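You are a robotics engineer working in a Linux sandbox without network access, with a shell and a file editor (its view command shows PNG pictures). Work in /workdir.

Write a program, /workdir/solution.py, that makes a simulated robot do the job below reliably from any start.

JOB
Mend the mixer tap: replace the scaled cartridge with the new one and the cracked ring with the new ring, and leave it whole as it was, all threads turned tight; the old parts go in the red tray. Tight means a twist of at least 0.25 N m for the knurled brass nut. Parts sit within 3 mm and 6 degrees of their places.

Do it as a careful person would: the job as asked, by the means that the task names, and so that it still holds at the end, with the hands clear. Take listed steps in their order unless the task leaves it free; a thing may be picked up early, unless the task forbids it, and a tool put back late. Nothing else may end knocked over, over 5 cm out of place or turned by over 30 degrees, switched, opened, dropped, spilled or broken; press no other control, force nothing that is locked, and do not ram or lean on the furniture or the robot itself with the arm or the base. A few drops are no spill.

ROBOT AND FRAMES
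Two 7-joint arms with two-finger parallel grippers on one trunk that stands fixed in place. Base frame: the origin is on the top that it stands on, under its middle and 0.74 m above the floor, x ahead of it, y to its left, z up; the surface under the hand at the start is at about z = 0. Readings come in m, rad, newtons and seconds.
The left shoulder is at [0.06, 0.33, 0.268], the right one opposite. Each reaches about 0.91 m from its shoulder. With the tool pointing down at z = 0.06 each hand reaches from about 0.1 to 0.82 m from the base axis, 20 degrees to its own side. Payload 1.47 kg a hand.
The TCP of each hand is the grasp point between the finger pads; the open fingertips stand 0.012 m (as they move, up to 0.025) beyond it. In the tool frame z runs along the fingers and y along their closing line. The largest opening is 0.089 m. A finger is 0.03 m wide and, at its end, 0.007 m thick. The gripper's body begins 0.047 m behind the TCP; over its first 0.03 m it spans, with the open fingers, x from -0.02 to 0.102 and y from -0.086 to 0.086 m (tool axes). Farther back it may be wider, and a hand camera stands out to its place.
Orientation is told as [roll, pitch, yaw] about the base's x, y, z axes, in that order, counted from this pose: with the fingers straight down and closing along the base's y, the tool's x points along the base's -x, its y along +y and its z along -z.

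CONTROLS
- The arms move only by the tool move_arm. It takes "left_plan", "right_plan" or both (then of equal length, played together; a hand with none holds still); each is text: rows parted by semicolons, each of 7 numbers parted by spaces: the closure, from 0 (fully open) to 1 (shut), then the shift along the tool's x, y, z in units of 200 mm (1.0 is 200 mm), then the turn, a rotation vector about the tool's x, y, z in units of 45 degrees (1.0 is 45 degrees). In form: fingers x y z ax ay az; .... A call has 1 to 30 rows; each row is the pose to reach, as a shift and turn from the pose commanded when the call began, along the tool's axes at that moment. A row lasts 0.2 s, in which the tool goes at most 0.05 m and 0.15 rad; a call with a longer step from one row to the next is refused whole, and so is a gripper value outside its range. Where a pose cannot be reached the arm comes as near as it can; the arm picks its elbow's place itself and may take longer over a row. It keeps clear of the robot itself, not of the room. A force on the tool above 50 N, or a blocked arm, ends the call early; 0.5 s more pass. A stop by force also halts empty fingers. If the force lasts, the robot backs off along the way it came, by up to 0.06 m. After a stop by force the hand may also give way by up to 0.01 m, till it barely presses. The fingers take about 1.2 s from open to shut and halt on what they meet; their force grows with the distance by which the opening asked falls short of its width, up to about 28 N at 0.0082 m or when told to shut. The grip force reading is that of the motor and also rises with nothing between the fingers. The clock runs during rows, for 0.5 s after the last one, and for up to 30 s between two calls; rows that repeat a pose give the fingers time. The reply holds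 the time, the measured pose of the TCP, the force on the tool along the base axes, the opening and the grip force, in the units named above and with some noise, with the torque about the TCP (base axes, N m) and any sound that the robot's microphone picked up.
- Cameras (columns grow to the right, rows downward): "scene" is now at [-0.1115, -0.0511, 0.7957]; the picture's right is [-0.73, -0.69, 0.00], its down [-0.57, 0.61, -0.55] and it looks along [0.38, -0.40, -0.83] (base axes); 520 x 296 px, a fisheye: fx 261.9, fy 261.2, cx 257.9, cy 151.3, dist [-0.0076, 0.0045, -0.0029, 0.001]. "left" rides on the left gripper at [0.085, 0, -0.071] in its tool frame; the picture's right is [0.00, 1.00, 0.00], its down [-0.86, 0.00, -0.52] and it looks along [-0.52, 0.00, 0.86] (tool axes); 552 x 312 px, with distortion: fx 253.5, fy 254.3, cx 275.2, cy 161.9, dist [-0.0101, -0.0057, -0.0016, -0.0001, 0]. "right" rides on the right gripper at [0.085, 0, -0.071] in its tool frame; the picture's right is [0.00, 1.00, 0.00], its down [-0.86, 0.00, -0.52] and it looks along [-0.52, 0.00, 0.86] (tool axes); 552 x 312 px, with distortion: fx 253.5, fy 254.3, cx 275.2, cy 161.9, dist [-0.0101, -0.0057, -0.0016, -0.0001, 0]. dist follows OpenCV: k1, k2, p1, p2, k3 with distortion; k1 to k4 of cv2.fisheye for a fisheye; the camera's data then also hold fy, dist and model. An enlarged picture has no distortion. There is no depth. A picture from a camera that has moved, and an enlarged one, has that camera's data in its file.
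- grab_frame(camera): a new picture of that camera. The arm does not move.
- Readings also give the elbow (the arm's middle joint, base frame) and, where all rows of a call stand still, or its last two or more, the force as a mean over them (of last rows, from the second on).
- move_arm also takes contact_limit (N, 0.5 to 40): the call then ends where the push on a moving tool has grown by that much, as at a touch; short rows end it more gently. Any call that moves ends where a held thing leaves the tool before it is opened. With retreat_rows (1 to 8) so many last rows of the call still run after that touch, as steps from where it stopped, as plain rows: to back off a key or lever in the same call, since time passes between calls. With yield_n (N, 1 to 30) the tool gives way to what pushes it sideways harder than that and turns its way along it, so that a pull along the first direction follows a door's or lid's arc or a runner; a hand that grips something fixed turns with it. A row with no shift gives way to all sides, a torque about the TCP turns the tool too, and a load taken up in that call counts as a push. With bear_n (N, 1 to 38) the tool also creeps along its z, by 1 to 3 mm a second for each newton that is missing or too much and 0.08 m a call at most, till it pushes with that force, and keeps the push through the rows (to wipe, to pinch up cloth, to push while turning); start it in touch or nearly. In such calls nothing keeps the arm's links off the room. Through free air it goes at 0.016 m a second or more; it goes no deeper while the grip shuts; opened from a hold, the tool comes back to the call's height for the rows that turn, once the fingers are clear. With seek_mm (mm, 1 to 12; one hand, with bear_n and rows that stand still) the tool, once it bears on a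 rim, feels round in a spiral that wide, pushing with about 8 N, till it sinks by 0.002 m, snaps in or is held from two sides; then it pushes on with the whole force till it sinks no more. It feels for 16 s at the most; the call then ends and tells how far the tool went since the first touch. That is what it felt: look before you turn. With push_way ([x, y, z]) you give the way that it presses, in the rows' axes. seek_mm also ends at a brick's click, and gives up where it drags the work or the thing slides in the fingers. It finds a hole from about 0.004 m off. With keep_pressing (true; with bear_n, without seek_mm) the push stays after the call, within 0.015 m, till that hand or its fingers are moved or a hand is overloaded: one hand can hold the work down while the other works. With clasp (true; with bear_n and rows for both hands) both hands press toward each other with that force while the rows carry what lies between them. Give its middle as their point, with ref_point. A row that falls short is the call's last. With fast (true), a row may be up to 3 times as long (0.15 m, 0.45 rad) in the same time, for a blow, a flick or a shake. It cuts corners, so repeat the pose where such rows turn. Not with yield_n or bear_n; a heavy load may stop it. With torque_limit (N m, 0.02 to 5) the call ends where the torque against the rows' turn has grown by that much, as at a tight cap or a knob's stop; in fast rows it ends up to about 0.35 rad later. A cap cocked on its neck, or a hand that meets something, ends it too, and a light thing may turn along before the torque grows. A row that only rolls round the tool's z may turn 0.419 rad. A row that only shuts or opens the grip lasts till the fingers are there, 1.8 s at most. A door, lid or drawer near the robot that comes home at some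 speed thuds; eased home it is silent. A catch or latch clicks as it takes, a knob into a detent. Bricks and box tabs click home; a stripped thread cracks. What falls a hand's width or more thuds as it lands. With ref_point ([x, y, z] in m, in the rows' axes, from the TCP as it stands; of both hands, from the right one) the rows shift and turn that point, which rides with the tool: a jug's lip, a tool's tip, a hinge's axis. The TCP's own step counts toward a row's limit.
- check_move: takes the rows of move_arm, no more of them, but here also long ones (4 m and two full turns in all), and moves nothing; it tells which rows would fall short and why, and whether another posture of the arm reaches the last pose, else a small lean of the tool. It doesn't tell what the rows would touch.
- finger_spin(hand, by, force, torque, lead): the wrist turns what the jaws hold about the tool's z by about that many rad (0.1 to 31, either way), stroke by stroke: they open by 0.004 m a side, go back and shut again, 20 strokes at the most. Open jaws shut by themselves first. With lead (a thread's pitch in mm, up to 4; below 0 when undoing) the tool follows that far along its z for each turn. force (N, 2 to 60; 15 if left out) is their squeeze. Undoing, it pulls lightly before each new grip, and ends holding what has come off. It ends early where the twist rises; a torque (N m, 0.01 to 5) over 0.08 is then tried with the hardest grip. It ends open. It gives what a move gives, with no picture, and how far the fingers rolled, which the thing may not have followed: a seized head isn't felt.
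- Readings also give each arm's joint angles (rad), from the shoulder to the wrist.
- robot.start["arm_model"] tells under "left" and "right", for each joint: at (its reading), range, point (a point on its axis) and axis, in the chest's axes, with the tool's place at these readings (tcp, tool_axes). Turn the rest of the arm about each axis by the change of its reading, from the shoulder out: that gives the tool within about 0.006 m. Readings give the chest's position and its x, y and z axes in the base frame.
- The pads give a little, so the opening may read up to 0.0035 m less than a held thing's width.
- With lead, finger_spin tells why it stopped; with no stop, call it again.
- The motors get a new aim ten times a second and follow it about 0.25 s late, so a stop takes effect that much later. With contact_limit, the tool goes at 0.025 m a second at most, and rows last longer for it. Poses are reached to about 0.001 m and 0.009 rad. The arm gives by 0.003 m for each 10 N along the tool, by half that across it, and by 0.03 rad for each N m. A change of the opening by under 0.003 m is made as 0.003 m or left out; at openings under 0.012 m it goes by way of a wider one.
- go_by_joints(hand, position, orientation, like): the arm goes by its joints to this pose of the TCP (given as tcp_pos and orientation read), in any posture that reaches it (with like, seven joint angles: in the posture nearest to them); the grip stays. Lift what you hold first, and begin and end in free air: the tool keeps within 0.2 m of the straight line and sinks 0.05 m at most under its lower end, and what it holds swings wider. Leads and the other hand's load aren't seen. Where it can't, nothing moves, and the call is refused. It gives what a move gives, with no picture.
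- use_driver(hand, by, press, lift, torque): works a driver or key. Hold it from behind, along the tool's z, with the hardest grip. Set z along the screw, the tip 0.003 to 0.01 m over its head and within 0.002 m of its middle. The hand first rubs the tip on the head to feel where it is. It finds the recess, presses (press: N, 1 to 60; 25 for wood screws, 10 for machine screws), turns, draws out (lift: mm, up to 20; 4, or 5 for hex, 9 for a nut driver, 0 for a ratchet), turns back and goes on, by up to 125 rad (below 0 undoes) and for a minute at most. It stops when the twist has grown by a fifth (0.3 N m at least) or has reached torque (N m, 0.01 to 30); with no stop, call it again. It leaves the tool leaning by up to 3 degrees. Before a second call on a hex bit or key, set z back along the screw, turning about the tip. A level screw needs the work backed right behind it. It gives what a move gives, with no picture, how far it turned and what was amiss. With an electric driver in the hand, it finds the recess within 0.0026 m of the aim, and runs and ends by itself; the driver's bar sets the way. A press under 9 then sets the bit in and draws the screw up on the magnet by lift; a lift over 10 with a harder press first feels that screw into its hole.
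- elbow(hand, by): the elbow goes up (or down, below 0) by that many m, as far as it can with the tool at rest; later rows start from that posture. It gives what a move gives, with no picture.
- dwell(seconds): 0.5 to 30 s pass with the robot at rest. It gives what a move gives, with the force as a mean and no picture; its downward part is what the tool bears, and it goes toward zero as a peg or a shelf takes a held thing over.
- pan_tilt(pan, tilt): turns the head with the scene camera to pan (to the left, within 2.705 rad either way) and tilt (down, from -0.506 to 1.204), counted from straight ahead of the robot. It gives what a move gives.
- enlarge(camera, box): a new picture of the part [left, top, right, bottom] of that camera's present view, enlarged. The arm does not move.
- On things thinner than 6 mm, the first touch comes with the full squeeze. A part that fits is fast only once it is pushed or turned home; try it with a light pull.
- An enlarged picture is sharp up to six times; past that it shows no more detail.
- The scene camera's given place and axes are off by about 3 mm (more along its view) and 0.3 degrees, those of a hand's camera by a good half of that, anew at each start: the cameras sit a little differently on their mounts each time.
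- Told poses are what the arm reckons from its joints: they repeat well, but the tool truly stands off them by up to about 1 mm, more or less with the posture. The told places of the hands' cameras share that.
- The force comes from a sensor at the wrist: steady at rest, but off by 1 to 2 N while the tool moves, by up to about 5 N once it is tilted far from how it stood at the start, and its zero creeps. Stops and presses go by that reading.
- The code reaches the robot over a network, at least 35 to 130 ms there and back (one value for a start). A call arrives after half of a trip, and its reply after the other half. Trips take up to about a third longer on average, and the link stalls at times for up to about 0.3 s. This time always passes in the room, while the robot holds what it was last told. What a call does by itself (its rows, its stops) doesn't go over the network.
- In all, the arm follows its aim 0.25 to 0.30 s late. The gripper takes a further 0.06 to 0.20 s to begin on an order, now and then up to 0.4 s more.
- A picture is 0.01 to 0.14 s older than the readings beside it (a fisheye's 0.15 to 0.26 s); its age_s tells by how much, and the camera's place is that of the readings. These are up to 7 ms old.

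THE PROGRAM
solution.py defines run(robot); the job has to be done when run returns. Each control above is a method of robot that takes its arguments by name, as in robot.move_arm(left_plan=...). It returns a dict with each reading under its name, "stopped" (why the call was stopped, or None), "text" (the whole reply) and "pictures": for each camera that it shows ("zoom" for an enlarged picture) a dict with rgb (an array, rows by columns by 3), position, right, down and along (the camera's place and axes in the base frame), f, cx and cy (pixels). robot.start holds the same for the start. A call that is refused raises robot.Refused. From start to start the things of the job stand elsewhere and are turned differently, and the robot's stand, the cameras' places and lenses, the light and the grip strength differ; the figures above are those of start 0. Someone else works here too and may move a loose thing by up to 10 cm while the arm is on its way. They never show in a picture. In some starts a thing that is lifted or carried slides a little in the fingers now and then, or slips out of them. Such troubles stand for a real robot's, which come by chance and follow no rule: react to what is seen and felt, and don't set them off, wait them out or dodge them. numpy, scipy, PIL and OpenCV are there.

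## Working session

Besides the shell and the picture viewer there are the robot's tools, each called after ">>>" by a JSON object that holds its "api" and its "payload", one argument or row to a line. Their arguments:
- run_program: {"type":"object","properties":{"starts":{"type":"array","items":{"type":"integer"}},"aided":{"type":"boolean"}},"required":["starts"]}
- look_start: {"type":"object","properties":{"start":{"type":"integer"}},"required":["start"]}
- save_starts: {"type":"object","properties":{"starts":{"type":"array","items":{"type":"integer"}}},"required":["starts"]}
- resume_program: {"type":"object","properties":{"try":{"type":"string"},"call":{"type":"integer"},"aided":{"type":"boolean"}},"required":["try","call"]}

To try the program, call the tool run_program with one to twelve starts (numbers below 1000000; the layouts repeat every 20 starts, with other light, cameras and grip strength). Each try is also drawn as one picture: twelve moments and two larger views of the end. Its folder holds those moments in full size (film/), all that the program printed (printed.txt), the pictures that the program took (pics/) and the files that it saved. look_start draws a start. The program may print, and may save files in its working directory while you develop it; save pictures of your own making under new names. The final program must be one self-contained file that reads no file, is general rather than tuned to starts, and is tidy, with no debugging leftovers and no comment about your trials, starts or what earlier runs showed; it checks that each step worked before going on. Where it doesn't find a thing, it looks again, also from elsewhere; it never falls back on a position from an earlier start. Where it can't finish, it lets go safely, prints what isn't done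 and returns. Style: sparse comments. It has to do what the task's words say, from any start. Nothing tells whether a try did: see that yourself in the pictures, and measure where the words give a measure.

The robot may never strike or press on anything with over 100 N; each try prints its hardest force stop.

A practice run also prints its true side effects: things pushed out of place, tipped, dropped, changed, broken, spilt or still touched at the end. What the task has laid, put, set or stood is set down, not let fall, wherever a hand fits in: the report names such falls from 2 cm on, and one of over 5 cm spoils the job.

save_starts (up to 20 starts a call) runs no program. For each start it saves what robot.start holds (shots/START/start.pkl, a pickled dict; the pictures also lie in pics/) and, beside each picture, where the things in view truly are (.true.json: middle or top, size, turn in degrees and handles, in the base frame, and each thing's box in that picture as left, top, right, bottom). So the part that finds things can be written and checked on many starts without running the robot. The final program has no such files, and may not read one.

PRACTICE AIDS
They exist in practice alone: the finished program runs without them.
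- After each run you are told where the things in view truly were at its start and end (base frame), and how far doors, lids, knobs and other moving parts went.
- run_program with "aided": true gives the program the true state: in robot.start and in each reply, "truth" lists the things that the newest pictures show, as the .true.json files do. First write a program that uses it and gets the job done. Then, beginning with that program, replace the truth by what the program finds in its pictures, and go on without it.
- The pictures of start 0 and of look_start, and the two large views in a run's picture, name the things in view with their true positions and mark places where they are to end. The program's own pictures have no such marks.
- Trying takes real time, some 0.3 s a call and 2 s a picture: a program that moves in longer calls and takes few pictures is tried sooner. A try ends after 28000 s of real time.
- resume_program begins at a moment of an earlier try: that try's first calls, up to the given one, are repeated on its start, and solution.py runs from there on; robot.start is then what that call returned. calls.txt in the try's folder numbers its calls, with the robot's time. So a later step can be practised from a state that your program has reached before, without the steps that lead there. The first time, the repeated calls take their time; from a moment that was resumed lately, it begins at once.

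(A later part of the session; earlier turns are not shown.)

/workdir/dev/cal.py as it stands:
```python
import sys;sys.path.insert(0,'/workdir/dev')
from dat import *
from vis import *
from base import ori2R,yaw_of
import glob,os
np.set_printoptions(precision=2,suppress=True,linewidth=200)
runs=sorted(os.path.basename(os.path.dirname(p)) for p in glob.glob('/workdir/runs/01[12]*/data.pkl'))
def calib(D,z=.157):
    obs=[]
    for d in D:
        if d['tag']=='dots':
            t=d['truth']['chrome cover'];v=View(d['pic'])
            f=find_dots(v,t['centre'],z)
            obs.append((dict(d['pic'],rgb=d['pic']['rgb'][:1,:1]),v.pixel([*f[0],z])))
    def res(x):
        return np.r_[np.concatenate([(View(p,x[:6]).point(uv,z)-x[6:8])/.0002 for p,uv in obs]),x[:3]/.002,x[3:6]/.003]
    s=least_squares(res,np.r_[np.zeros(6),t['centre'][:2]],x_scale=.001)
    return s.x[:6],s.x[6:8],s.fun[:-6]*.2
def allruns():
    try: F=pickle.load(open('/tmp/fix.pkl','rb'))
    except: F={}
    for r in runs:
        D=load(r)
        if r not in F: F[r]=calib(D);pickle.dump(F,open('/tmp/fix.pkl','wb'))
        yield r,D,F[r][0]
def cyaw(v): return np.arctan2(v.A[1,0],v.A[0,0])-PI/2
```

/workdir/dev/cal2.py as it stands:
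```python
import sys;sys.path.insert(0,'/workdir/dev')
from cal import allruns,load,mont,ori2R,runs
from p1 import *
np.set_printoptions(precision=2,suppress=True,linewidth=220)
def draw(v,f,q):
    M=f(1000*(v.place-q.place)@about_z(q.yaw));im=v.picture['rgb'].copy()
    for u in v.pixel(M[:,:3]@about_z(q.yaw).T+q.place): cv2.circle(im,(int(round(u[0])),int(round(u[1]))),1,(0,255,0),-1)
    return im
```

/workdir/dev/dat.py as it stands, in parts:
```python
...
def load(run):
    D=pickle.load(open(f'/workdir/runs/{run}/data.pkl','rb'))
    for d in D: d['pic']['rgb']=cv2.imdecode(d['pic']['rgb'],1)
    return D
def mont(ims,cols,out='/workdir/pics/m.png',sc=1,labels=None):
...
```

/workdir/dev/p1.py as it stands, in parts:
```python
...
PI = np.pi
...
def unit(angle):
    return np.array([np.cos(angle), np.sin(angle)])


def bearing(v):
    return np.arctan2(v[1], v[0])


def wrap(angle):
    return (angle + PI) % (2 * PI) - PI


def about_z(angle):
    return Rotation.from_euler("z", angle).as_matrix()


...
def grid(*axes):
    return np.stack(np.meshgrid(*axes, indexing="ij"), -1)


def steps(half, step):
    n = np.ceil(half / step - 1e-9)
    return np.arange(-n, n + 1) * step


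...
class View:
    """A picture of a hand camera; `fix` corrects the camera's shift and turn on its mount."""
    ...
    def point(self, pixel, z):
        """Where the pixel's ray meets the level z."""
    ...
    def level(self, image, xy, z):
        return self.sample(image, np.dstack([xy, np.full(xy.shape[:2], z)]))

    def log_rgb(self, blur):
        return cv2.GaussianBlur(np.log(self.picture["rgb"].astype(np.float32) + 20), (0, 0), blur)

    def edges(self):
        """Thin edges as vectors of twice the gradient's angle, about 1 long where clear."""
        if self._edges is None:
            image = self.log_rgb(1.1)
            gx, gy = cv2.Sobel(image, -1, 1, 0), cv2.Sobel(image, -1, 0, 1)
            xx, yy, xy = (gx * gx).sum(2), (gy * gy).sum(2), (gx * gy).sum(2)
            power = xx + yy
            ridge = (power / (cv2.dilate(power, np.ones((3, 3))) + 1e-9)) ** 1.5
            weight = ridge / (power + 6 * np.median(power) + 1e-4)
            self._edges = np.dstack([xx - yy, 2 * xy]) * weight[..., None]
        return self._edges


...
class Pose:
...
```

View /workdir/pics/m.png

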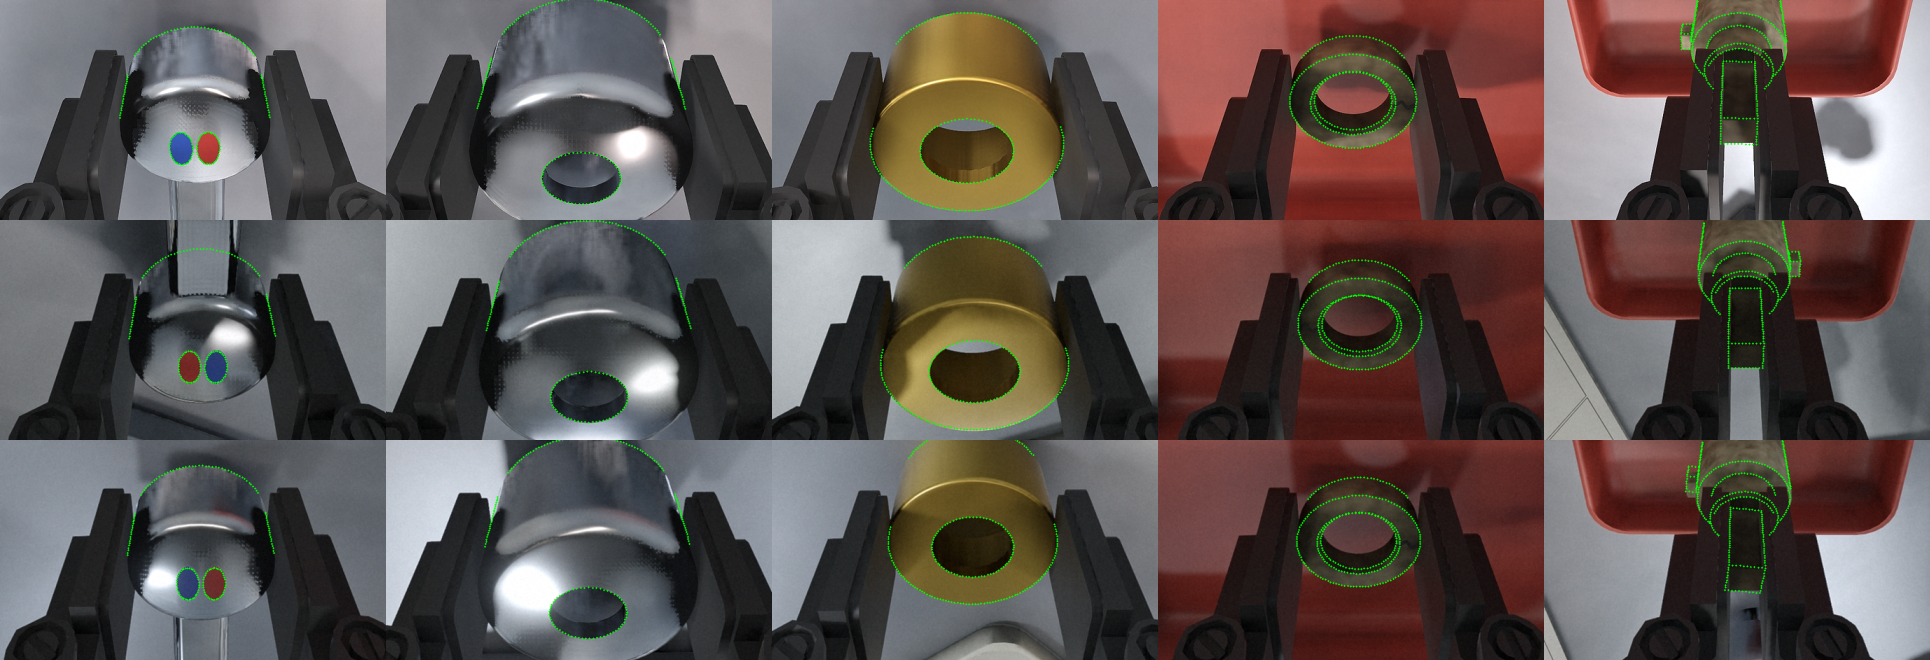

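```bash
cd /workdir; cat > dev/p2.py <<'E'


def peaks(scores, places, count, apart):
    """The best places that lie at least `apart` from each other."""
    scores, places, found = scores.ravel().copy(), places.reshape(scores.size, -1), []
    for _ in range(count):
        k = scores.argmax()
        found.append((scores[k], places[k]))
        scores[np.linalg.norm(places - places[k], axis=1) < apart] = -np.inf
    return found


def tints(view, blur):
    """Log colour of a whole picture with the table's cast taken out."""
    image = view.log_rgb(blur)
    image -= image.mean(2, keepdims=True)
    return image - np.median(image[:len(image) * 6 // 10].reshape(-1, 3), 0)


def dot_hints(view, z, count):
    """Places at the level z where a red spot lies beside a blue one."""
    r, g, b = np.moveaxis(tints(view, 0.7), 2, 0)
    red, blue = [c - cv2.medianBlur(cv2.medianBlur(c, 5), 5) * 0 - ndi.median_filter(c, 15)
                 for c in (r - (g + b) / 2, b - (r + g) / 2)]
    near = np.ones((7, 7), np.uint8)
    score = cv2.GaussianBlur(np.minimum(cv2.dilate(red, near), cv2.dilate(blue, near)), (0, 0), 1.5)
    pixels = grid(*map(np.arange, score.shape))[..., ::-1]
    return [(s, view.point(pixel, z)) for s, pixel in peaks(score, pixels, count, 15)]


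def find_dots(view, guess, reach):
    """The lever's pose from the red and the blue dot on its top, or None."""
    cell, z = 0.0002, guess.place[2] + 0.024
    xy = guess.xy + grid(steps(reach, cell), steps(reach, cell))
    image, inside = view.level(view.picture["rgb"].astype(np.float32), xy, z)
    if inside.mean() < 0.1:
        return None
    image = cv2.GaussianBlur(image, (0, 0), 1)
    image /= np.median(image[inside] / (image[inside].mean(1, keepdims=True) + 1), 0) + 1e-3
    r, g, b = np.moveaxis(image, 2, 0)
    spots = []
    for strength in (r - np.maximum(g, b), b - np.maximum(r, g)):
        strength = strength * inside
        nearby = ndi.maximum_filter(ndi.uniform_filter(strength, 11), 31)
        labels, count = ndi.label(ndi.binary_fill_holes(strength > np.maximum(0.45 * nearby, 12)))
        areas = np.bincount(labels.ravel()) * cell ** 2
        spots.append([xy[labels == k] for k in range(1, count + 1) if 32e-6 < areas[k] < 62e-6])
    for red in spots[0]:
        for blue in spots[1]:
            across = red.mean(0) - blue.mean(0)
            spread, axes = np.linalg.eigh(np.cov(red.T) + np.cov(blue.T))
            along = axes[:, 1] @ unit(bearing(across) - PI / 2)
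            if 0.0054 < np.linalg.norm(across) < 0.0076 and abs(along) > 0.97 and spread[1] > 2.5 * spread[0]:
                middle = (red.mean(0) + blue.mean(0)) / 2
                return Pose(np.r_[middle, guess.place[2]], bearing(axes[:, 1] * along), 1.0)
    return None


# ---------------------------------------------------------------- the table

CELL = 0.004
CELLS = grid(np.arange(-0.1, 0.72, CELL), np.arange(-0.96, 0.72, CELL))
TRAY = np.array([0.08, 0.06])
TRAY_FLOOR = 0.004


def local(pose, xy):
    return (xy - pose.xy) @ about_z(pose.yaw)[:2, :2]


def outside(pose, xy, half, shift=(0, 0)):
    """How far points lie outside a rectangle that rides on the pose; below 0 within it."""
    return (np.abs(local(pose, xy) - shift) - half).max(-1)


def from_above(views, feature, z):
    """Each cell's least value among the views that show it; NaN where none does."""
    least = np.full(CELLS.shape[:2], np.nan, np.float32)
    for view in views:
        image = feature(view).astype(np.float32)
        fingers = ndi.binary_dilation(view.fingers(), iterations=6)
        image[fingers] = np.nan
        values, inside = view.level(image, CELLS, z)
        least = np.fmin(least, np.where(inside, values, np.nan))
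    return least


def redness(view):
    r, g, b = np.moveaxis(tints(view, 1), 2, 0)
    return np.clip((r - np.maximum(g, b) - 0.15) / 0.2, 0, 1)


def warmth(view):
    r, g, b = np.moveaxis(tints(view, 1.5), 2, 0)
    return np.clip(((r + g) / 2 - b) / 0.1, -0.6, 1.3) * (np.abs(r - g) < 0.15)


def busyness(view):
    image = view.log_rgb(1)
    return np.sqrt((cv2.Sobel(image, -1, 1, 0) ** 2 + cv2.Sobel(image, -1, 0, 1) ** 2).mean(2)) / 8


def best_contrast(values, inner, outer, yaws, allowed=True):
    """The pose at which the seen values under `inner` exceed those under `outer` the most."""
    seen = np.isfinite(values).astype(np.float32)
    values = np.nan_to_num(values)
    offsets = grid(steps(0.25, CELL), steps(0.25, CELL))
    best = Pose(np.zeros(3), 0.0, -np.inf)
    for yaw in yaws:
        means, enough = [], allowed
        for region in (inner, outer):
            kernel = region(local(Pose(np.zeros(3), yaw), offsets)).astype(np.float32)
            kernel /= kernel.sum()
            total, share = [cv2.filter2D(a, -1, kernel, borderType=cv2.BORDER_CONSTANT)
                            for a in (values, seen)]
            means.append(total / (0.9 * share + 0.1))
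            enough = enough & (share > 0.45)
        scores = np.where(enough, means[0] - means[1], -np.inf)
        k = np.unravel_index(scores.argmax(), scores.shape)
        if scores[k] > best.score:
            best = Pose(np.r_[CELLS[k], 0], yaw, scores[k])
    return best


def find_tray(values, least):
    def band(a, b):
        return lambda q: np.abs((np.abs(q) - TRAY).max(-1) - (a + b) / 2) < (b - a) / 2
    tray = best_contrast(values, band(-0.022, 0), band(0, 0.016), np.radians(np.arange(0, 180, 4)))
    return tray if tray.score > least else None


def find_leaflet(values):
    """The middle of the leaflet's front edge, with yaw pointing to its back."""
    def strip(a, b):
        return lambda q: (q[..., 0] > a) & (q[..., 0] < b) & (np.abs(q[..., 1]) < 0.21)
    def around(q):
        return strip(-0.025, 0)(q) | (np.abs(q[..., 0] - 0.01) < 0.03) & (np.abs(np.abs(q[..., 1]) - 0.23) < 0.02)
    edge = best_contrast(values, strip(0, 0.06), around, np.radians(np.arange(-45, 46, 2)), CELLS[..., 0] < 0.66)
    return edge if edge.score > 0.3 else None
E
python - <<'E'
s=open('/workdir/dev/p1.py').read()
s=s.replace('''    def edges(self):''','''    def fingers(self):
        """The pixels that the open fingers may cover."""
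        rows, columns = self.picture["rgb"].shape[:2]
        q = (grid(np.arange(rows), np.arange(columns))[..., ::-1] - self.middle) / self.f
        x, y = np.abs(q[..., 0]), q[..., 1]
        return (y > 0.14) & (x > 0.33) & (x < 0.42 + y)

    def edges(self):''')
open('/workdir/dev/p1.py','w').write(s)
s=open('/workdir/dev/p2.py').read()
s=s.replace("c - cv2.medianBlur(cv2.medianBlur(c, 5), 5) * 0 - ndi","c - ndi")
open('/workdir/dev/p2.py','w').write(s)
s=open('/workdir/dev/cal2.py').read()
s=s.replace("from p1 import *","exec(open('/workdir/dev/p1.py').read()+open('/workdir/dev/p2.py').read())")
open('/workdir/dev/cal2.py','w').write(s)
E
cat > /tmp/m.py <<'E'
import sys,time;sys.path.insert(0,'dev')
from cal2 import *
ims=[]
for k,(r,D,fix) in enumerate(allruns()):
    S=[d for d in D if d['tag']=='survey'];T=D[7]['truth'];V=[View(d['pic']) for d in S];t0=time.time()
    red=find_tray(from_above(V,redness,.02),0);W=from_above(V,warmth,.006);pt=find_tray(W,0);lf=find_leaflet(W)
    def e(p,t): return (np.r_[(p.xy-t['centre'][:2])*1e3,np.degrees(wrap(2*(p.yaw-np.radians(t['yaw'])))/2),p.score]).round(1) if p else None
    L=T['leaflet'];y=np.radians(L['yaw'])+PI/2;c=L['centre'][:2]-.0965*unit(y)
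    ax=np.array(T['chrome cover']['centre'][:2])
    H=sorted([h for v in V for h in dot_hints(v,.157,3)],key=lambda h:-h[0])
    print(r,e(red,T['red tray']),e(pt,T['parts tray']),e(lf,dict(centre=c,yaw=np.degrees(y))),[(round(float(s),2),int(np.linalg.norm(p-ax)*1e3)) for s,p in H[:4]],round(time.time()-t0,1))
    B=from_above(V,busyness,0)
    ims.append(np.dstack([np.nan_to_num(B>.022,nan=0)*255,np.nan_to_num(W)*100+80,np.isnan(B)*200]))
    for d in D:
        if d['tag']=='dots' and find_dots(View(d['pic']),Pose(np.r_[ax,.133]),.03) is None: print('no dots')
mont(ims,4)
E
time python /tmp/m.py
```

```text
Traceback (most recent call last):
  File "/tmp/m.py", line 11, in <module>
    print(r,e(red,T['red tray']),e(pt,T['parts tray']),e(lf,dict(centre=c,yaw=np.degrees(y))),[(round(float(s),2),int(np.linalg.norm(p-ax)*1e3)) for s,p in H[:4]],round(time.time()-t0,1))
                  ~^^^^^^^^^^^^
KeyError: 'red tray'

real	0m5.831s
user	0m5.545s
sys	0m0.153s
```

View /workdir/pics/m.png

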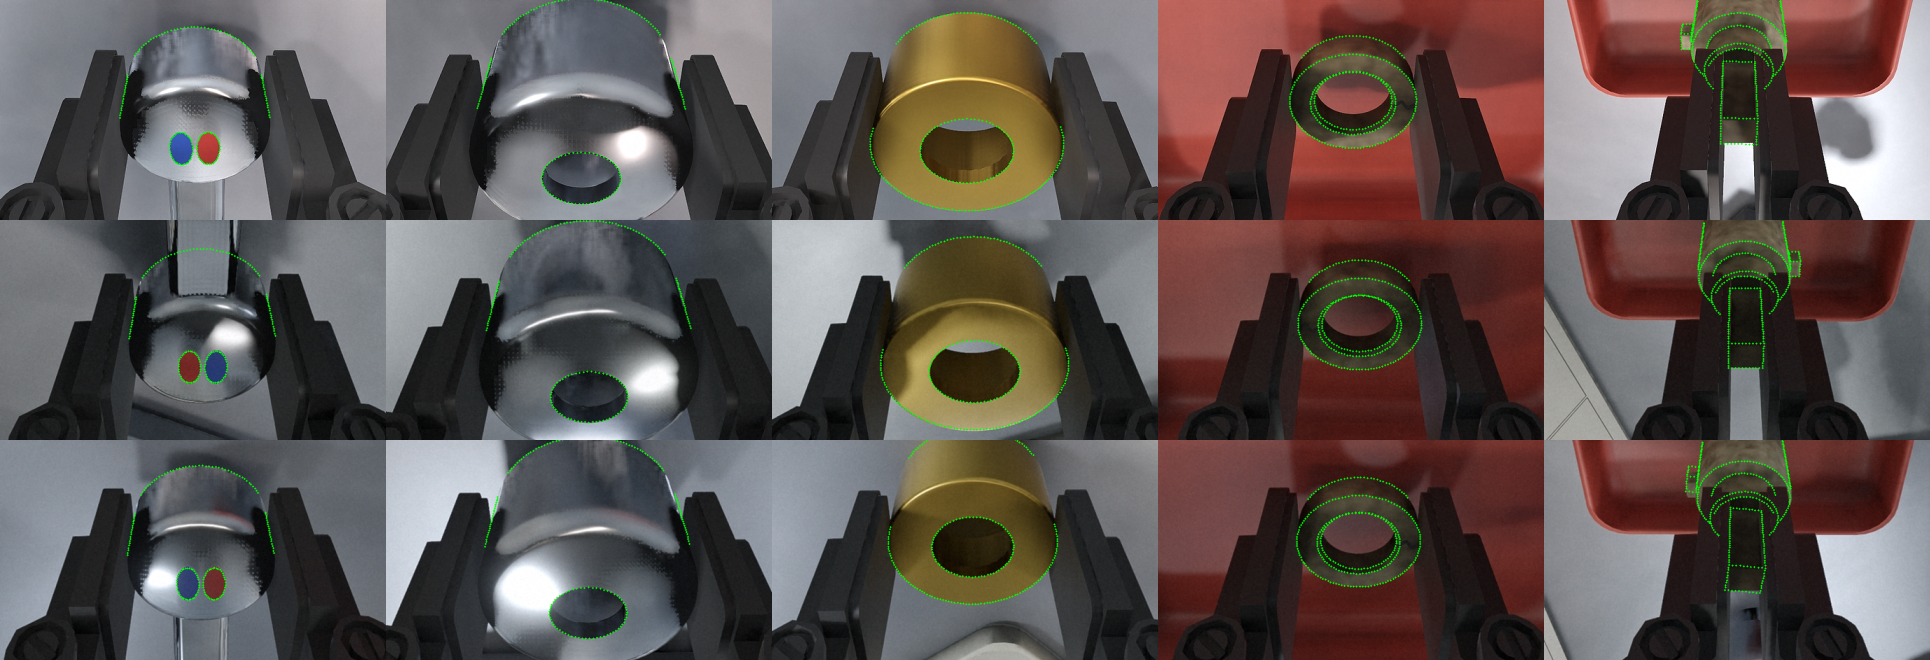

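```bash
cd /workdir; sed -i "s/e(red,T\['red tray'\])/e(red,dict(centre=T['scrap tray']['top'],yaw=T['scrap tray']['yaw']))/" /tmp/m.py; time python /tmp/m.py
```

```text
011_start0 [-2.   2.   1.   0.8] [ 0.  -1.   1.   0.7] [-39.7 668.7 -33.    0.4] [(0.22, 0), (0.21, 160), (0.13, 382), (0.12, 322)] 5.0
011_start2 [ 0.  -2.   0.   0.9] [-2.  -1.   0.   0.7] [-575.5  414.7   30.     0.4] [(0.35, 4), (0.29, 104), (0.28, 1), (0.16, 308)] 5.0
011_start3 [ 4.  -3.   1.   0.9] [-2.  -4.  -2.   0.8] [-487.5  499.7   44.     0.6] [(0.3, 3), (0.28, 2), (0.17, 135), (0.11, 378)] 4.8
011_start5 [-3.   0.  -1.   0.9] [-2.   2.   3.   0.7] [-3.7 -3.3 -1.   0.8] [(0.4, 3), (0.24, 2), (0.24, 304), (0.15, 177)] 5.3
012_start10 [-4.  -5.   0.   0.9] [-3.   0.   0.   0.9] [  35.4 -108.9   40.     0.5] [(0.27, 5), (0.16, 161), (0.13, 280), (0.1, 317)] 5.2
012_start11 [1.  0.  0.  0.9] [ 2.  -1.  -1.   0.6] [-0.5 -0.3  0.   0.5] [(0.34, 0), (0.25, 306), (0.24, 285), (0.18, 1)] 5.2
012_start12 [-3.   2.  -2.   0.9] [0.  3.  1.  0.7] [ 30.4 278.1 -22.    0.6] [(0.4, 3), (0.31, 359), (0.22, 0), (0.17, 310)] 5.2
012_start13 [-4.   4.   2.   0.9] [-5.   3.  -1.   0.6] [-51.6 354.1 -38.    0.5] [(0.39, 1), (0.19, 262), (0.15, 219), (0.15, 7)] 4.9
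012_start14 [2.  3.  0.  0.8] [0.  1.  0.  0.8] [ 25.5 192.3 -14.    0.5] [(0.35, 2), (0.26, 203), (0.15, 310), (0.1, 354)] 5.0
012_start15 [-1.   4.   0.   0.9] [-2.   1.   0.   0.6] [-4.5 -5.7  0.   0.5] [(0.37, 1), (0.18, 3), (0.15, 436), (0.13, 246)] 4.5
012_start16 [-2.   0.  -2.   0.8] [-1.  -2.   1.   0.8] [-0.7 33.3  1.   0.6] [(0.3, 2), (0.28, 235), (0.2, 263), (0.19, 2)] 4.6
012_start4 [1.  5.  1.  0.9] [-1.  -1.  -2.   0.8] [-0.9  4.4  0.   0.6] [(0.41, 5), (0.37, 3), (0.28, 234), (0.18, 233)] 4.7
012_start6 [ 1.   1.  -1.   0.9] [-1.  -1.   1.   0.6] [-2.6  1.1  0.   0.5] [(0.33, 2), (0.29, 2), (0.19, 214), (0.16, 218)] 4.9
012_start7 [-1.   2.  -1.   0.9] [ 2.   0.  -1.   0.8] [-0.7 -1.1  0.   0.6] [(0.3, 331), (0.29, 3), (0.24, 2), (0.14, 147)] 4.9
012_start8 [-1.  -2.   1.   0.9] [0.  3.  0.  0.7] [-124.6  334.6  -17.     0.5] [(0.33, 3), (0.17, 296), (0.14, 2), (0.13, 272)] 4.8
012_start9 [-1.  -3.  -2.   0.9] [0.  3.  1.  0.6] [ 81.3 336.7 -37.    0.4] [(0.39, 1), (0.32, 289), (0.18, 307), (0.16, 264)] 4.9
real	1m25.624s
user	1m23.855s
sys	0m0.238s
```

View /workdir/pics/m.png

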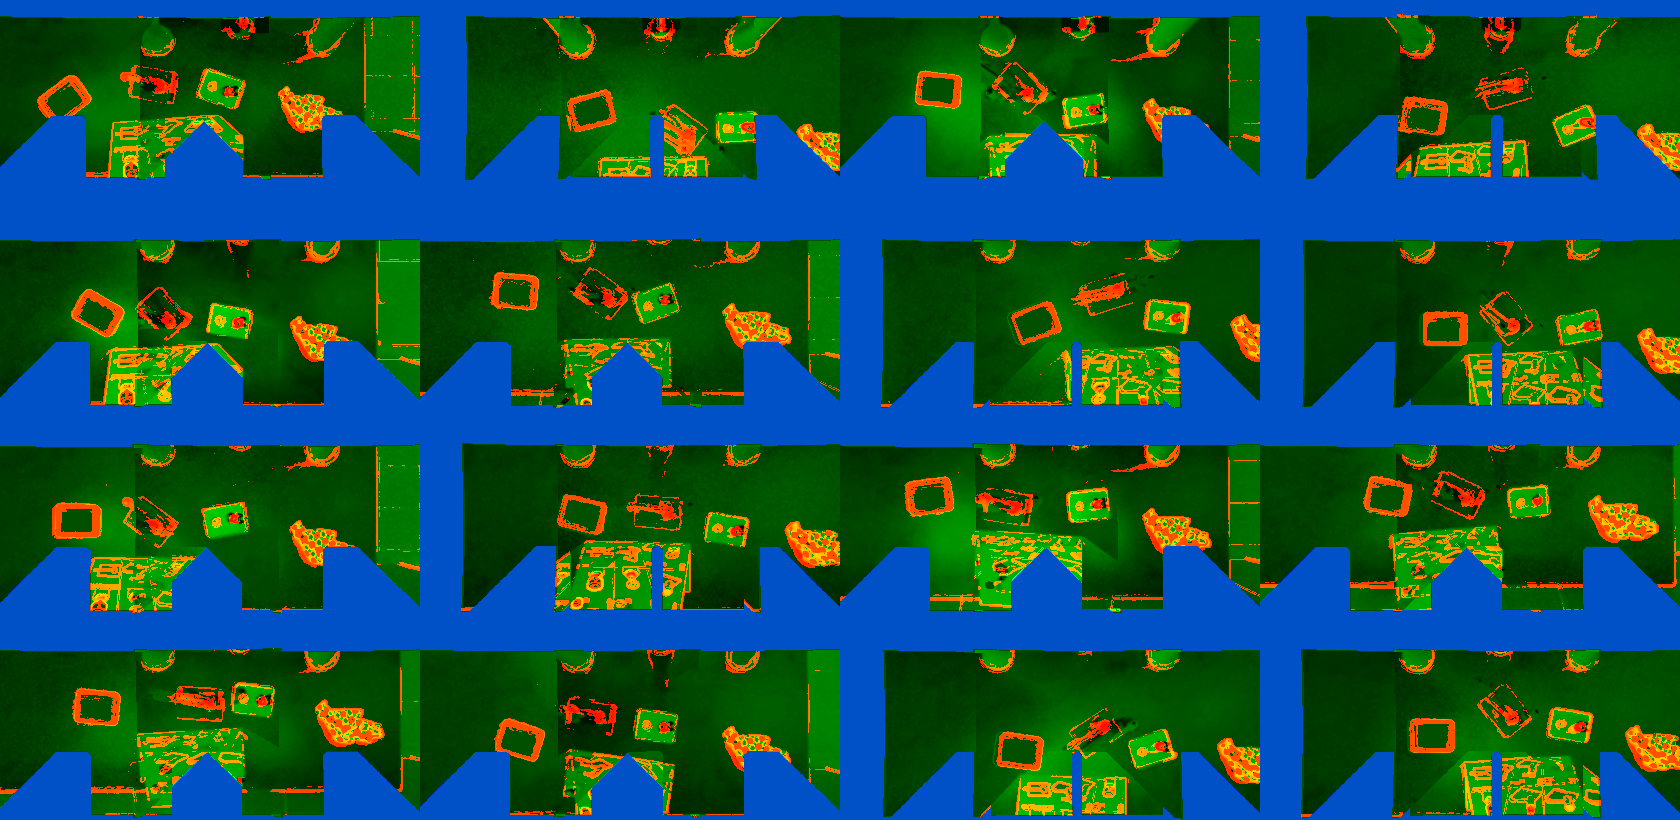

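```bash
cd /workdir; python - <<'E'
import json,glob,numpy as np
for s in range(20):
    T={}
    for f in glob.glob(f'shots/{s}/pics/*.true.json'):
        for t in json.load(open(f))['things']: T[t['name']]=t
    g=lambda n,k='centre':(T[n][k][:2],T[n].get('yaw')) if n in T else None
    print(s,g('leaflet'),g('chrome cover'),g('scrap tray','top'),g('parts tray'))
E
grep -h "pull lever" runs/01[12]*/printed.txt | cut -c1-200
```

```text
0 ([0.468, -0.294], -86.0) ([0.244, -0.31], -100.0) ([0.298, -0.698], -53.0) ([0.252, -0.079], -109.0)
1 ([0.514, 0.026], -82.0) ([0.202, 0.114], -74.0) ([0.266, -0.251], -85.0) ([0.286, 0.306], -82.0)
2 ([0.632, -0.025], -89.0) ([0.441, 0.115], -126.0) ([0.344, -0.27], -76.0) ([0.41, 0.309], -88.0)
3 ([0.536, -0.15], -89.0) ([0.28, -0.21], -133.0) None ([0.342, 0.02], -82.0)
4 ([0.473, -0.22], -85.0) ([0.257, -0.137], -116.0) None ([0.265, 0.113], -86.0)
5 ([0.572, -0.102], -86.0) ([0.243, 0.067], -74.0) ([0.363, -0.3], -99.0) ([0.402, 0.302], -67.0)
6 ([0.459, -0.196], -87.0) ([0.26, -0.122], -94.0) None ([0.241, 0.053], -97.0)
7 ([0.56, -0.166], -99.0) ([0.311, -0.238], -100.0) ([0.401, -0.558], -107.0) ([0.342, -0.016], -99.0)
8 ([0.641, -0.03], -92.0) ([0.351, 0.097], -56.0) ([0.445, -0.238], -97.0) ([0.436, 0.281], -72.0)
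9 ([0.567, 0.07], -86.0) ([0.315, 0.046], -142.0) ([0.381, -0.269], -90.0) ([0.34, 0.277], -101.0)
10 ([0.565, -0.298], -87.0) ([0.366, -0.281], -138.0) ([0.336, -0.563], -120.0) ([0.367, -0.044], -100.0)
11 ([0.529, -0.17], -89.0) ([0.28, -0.206], -128.0) None ([0.29, -0.015], -71.0)
12 ([0.57, 0.155], -87.0) ([0.246, 0.146], -73.0) ([0.371, -0.178], -70.0) ([0.348, 0.345], -97.0)
13 ([0.588, 0.079], -87.0) ([0.386, 0.051], -140.0) ([0.396, -0.224], -90.0) ([0.393, 0.313], -79.0)
14 ([0.587, -0.374], -91.0) ([0.371, -0.33], -127.0) ([0.342, -0.647], -92.0) ([0.34, -0.061], -80.0)
15 ([0.525, -0.092], -91.0) ([0.314, 0.029], -95.0) ([0.321, -0.312], -104.0) ([0.378, 0.263], -100.0)
16 ([0.489, -0.208], -94.0) ([0.294, -0.253], -99.0) ([0.25, -0.596], -82.0) ([0.281, 0.034], -85.0)
17 ([0.568, 0.084], -97.0) ([0.267, 0.153], -48.0) ([0.306, -0.246], -103.0) ([0.359, 0.332], -95.0)
18 ([0.536, -0.145], -97.0) ([0.221, 0.026], -109.0) ([0.314, -0.291], -104.0) ([0.362, 0.255], -68.0)
19 ([0.588, -0.07], -88.0) ([0.365, 0.057], -81.0) ([0.352, -0.282], -96.0) ([0.392, 0.283], -107.0)
  pull lever [(-4.0, 0.0, 0), (-8.5, 0.0, 0), (-0.7, 5.7, 0)]
  pull lever [(-3.6, 0.0, 0), (-7.8, 0.0, 0), (-11.1, 0.0, 0), (-13.9, 0.0, 0), (-16.6, 0.2, 0), (-0.3, 12.1, 0)]
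  pull lever [(-4.8, 0.0, 0), (-9.4, 0.0, 0), (-13.1, 0.4, 0), (-16.3, 0.4, 0), (0.2, 10.2, 0)]
  pull lever [(-4.4, 0.0, 0), (-9.4, 0.0, 0), (-13.4, 0.3, 0), (-0.9, 7.4, 0)]
  pull lever [(-5.7, 0.0, 0), (-1.9, 5.4, 0)]
  pull lever [(-4.7, 0.0, 0), (-9.8, 0.0, 0), (-13.6, 0.1, 0), (-16.5, 0.1, 0), (-18.8, 0.8, 0), (-19.5, 1.9, 1), (-0.4, 14.0, 0)]
  pull lever [(-4.4, 0.0, 0), (-9.2, 0.0, 0), (-0.8, 6.1, 0)]
  pull lever [(-4.7, 0.0, 0), (-8.7, 0.0, 0), (-12.8, 0.0, 0), (-0.8, 6.0, 0)]
  pull lever [(-5.7, 0.0, 0), (-10.7, 0.0, 0), (-14.0, 0.1, 0), (-17.0, 0.2, 0), (-0.5, 10.5, 0)]
  pull lever [(-4.3, 0.0, 0), (-8.0, 0.0, 0), (-11.5, 0.3, 0), (-13.9, 0.3, 0), (-1.5, 8.3, 0)]
  pull lever [(-5.0, 0.0, 0), (-10.3, 0.0, 0), (-13.6, -0.1, 0), (-16.9, 0.0, 0), (-0.6, 10.2, 0)]
  pull lever [(-4.6, 0.1, 0), (-9.3, 0.1, 0), (-13.3, 0.0, 0), (-16.4, -0.2, 0), (-18.2, 0.5, 0), (-0.7, 11.7, 0)]
  pull lever [(-3.9, 0.0, 0), (-10.4, 0.0, 0), (-2.2, 6.5, 0)]
  pull lever [(-3.2, 0.0, 0), (-8.0, 0.0, 0), (-12.3, 0.0, 0), (-0.2, 7.9, 0)]
  pull lever [(-4.3, 0.0, 0), (-8.5, 0.0, 0), (-12.6, 0.3, 0), (-15.3, 0.2, 0), (-16.7, 0.2, 0), (-0.6, 11.6, 0)]
  pull lever [(-5.3, 0.0, 0), (-10.1, 0.0, 0), (-13.5, 0.4, 0), (-0.2, 8.1, 0)]
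```

```bash
cd /workdir; python - <<'E'
s=open('/workdir/dev/p2.py').read()
i=s.index('def busyness');j=s.index('def best_contrast')
s=s[:i]+'''def busyness(view):
    image = view.log_rgb(1)
    slope = np.sqrt((cv2.Sobel(image, -1, 1, 0) ** 2 + cv2.Sobel(image, -1, 0, 1) ** 2).mean(2)) / 8
    sharp = (slope > max(0.022, 3.5 * np.median(slope))).astype(np.uint8)
    return cv2.morphologyEx(sharp, cv2.MORPH_CLOSE, cv2.getStructuringElement(cv2.MORPH_ELLIPSE, (13, 13)))


'''+s[j:]
i=s.index('def find_leaflet')
s=s[:i]+'''def find_leaflet(values):
    """The middle of the leaflet's front edge, with yaw pointing to its back."""
    def strip(a, b):
        return lambda q: (q[..., 0] > a) & (q[..., 0] < b) & (np.abs(q[..., 1]) < 0.21)

    def around(q):
        beside = (np.abs(q[..., 0] - 0.01) < 0.03) & (np.abs(np.abs(q[..., 1]) - 0.235) < 0.025)
        return strip(-0.025, 0)(q) | beside

    edge = best_contrast(values, strip(0, 0.08), around, np.radians(np.arange(-30, 31, 2)),
                         CELLS[..., 0] < 0.64)
    return edge if edge.score > 0.6 else None


class Table:
    """What stands on the table, as far as the hand has to keep clear of it."""

    def __init__(self, views):
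        red, warm = from_above(views, redness, 0.02), from_above(views, warmth, 0.006)
        busy = from_above(views, busyness, 0)
        self.red_tray, self.parts_tray = find_tray(red, 0.6), find_tray(warm, 0.35)
        self.taken = np.isnan(busy) | (busy > 0.5)
        printed = np.where(ndi.binary_dilation(red > 0.3, iterations=5), 0 * busy, warm + busy)
        if self.parts_tray:
            printed[outside(self.parts_tray, CELLS, TRAY) < 0.01] = 0
        self.leaflet = find_leaflet(printed)
        self.tap = None

    def floor(self, xy):
        within = [tray and outside(tray, xy, TRAY) < 0 for tray in (self.red_tray, self.parts_tray)]
        return TRAY_FLOOR if any(within) else 0.0

    def heights(self, parts):
        height = np.zeros(CELLS.shape[:2])

        def raise_to(cells, z):
            np.maximum(height, np.where(cells, z, 0), out=height)

        for post, r in (((0.06, 0.33), 0.08), ((0.06, -0.33), 0.08), ((-0.05, 0), 0.1)):
            raise_to(np.linalg.norm(CELLS - post, axis=-1) < r, 0.5)
        for tray, rim in ((self.red_tray, 0.025), (self.parts_tray, 0.011)):
            if tray:
                raise_to(np.abs(outside(tray, CELLS, TRAY) + 0.002) < 0.005, rim)
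        if self.leaflet:
            behind = local(self.leaflet, CELLS)[..., 0]
            raise_to(outside(self.leaflet, CELLS, (0.11, 0.23), (0.1, 0)) < 0,
                     np.minimum(0.27, 0.02 + 2 * behind))
        if self.tap:
            raise_to(outside(self.tap, CELLS, (0.085, 0.06), (0.04, 0)) < 0, 0.012)
            raise_to(outside(self.tap, CELLS, (0.09, 0.014), (0.085, 0)) < 0, 0.085)
            raise_to(np.linalg.norm(CELLS - self.tap.xy, axis=-1) < 0.029, 0.097)
        for part in parts:
            for a, r in part.footprint:
                middle = part.pose.xy + a * unit(part.pose.yaw)
                raise_to(np.linalg.norm(CELLS - middle, axis=-1) < r, part.pose.place[2] + part.height)
        return height


def hand_discs(z, gap):
    """The hand from above as discs: ahead, to the left, radius, and how low they reach."""
    tips = [(a, side * (gap / 2 + 0.005), 0.007, z - 0.025) for a in (-0.01, 0, 0.01) for side in (-1, 1)]
    fingers = [(0, side * (gap / 2 + 0.014), 0.018, z) for side in (-1, 1)]
    knuckles = [(0, side * 0.05, 0.04, z + 0.03) for side in (-1, 1)]
    return tips + fingers + knuckles + [(-0.07, 0, 0.04, z + 0.04), (0, 0, 0.075, z + 0.1)]


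def room(height, discs, xy, yaws):
    """The least distance between the discs and anything as high as they, by yaw and place."""
    least = np.full((len(yaws), len(xy)), 0.06)
    for z in {disc[3] for disc in discs}:
        free = ndi.distance_transform_edt(height < max(z - 0.004, 0.006)) * CELL
        for ahead, left, r, _ in (disc for disc in discs if disc[3] == z):
            for k, yaw in enumerate(yaws):
                cell = (xy + ahead * unit(yaw) + left * unit(yaw + PI / 2) - CELLS[0, 0]) / CELL
                least[k] = np.minimum(least[k], ndi.map_coordinates(free, cell.T, order=1, mode="nearest") - r)
    return least
'''
open('/workdir/dev/p2.py','w').write(s)
E
cat > /tmp/m.py <<'E'
import sys,time;sys.path.insert(0,'dev')
from cal2 import *
ims=[]
for k,(r,D,fix) in enumerate(allruns()):
    S=[d for d in D if d['tag']=='survey'];T=D[7]['truth'];V=[View(d['pic']) for d in S];t0=time.time()
    tb=Table(V)
    def e(p,t): return (np.r_[(p.xy-t['centre'][:2])*1e3,np.degrees(wrap(2*(p.yaw-np.radians(t['yaw'])))/2),p.score]).round(1) if p else None
    L=T['leaflet'];y=np.radians(L['yaw'])+PI/2;c=L['centre'][:2]-.0965*unit(y)
    print(r,e(tb.leaflet,dict(centre=c,yaw=np.degrees(y))),round(time.time()-t0,1))
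    ims.append(np.dstack([tb.taken*255,np.sqrt(tb.heights([]))*400,tb.taken*0]))
mont(ims,4,out='pics/m2.png')
E
time python /tmp/m.py
```

```text
011_start0 [-3.7 20.7  0.   1.1] 2.9
011_start2 [-11.5  -5.3  -1.    0.9] 2.8
011_start3 [-7.5  3.7 -1.   1.3] 2.6
011_start5 [-7.7  0.7 -2.   1.4] 2.8
012_start10 [-8.6 -8.9  1.   1.2] 2.7
012_start11 [-0.5 -0.3 -1.   1.2] 2.6
012_start12 [-5.6 66.1 -1.   1.2] 2.7
012_start13 [ -7.6 -13.9   1.    1.1] 2.7
012_start14 [ -6.5 -19.7   1.    1.2] 2.6
012_start15 [-8.5 -9.7  1.   1.2] 2.7
012_start16 [-0.7 37.3  0.   1.2] 2.6
012_start4 [-0.9  4.4 -1.   1.2] 2.7
012_start6 [-2.6 -2.9  1.   1.1] 2.6
012_start7 [-4.7 -1.1  1.   1.3] 2.6
012_start8 [-8.6  2.6  0.   0.9] 2.8
012_start9 [ -2.7 -19.3   0.    1. ] 2.7
real	0m46.801s
user	0m45.827s
sys	0m0.205s
```

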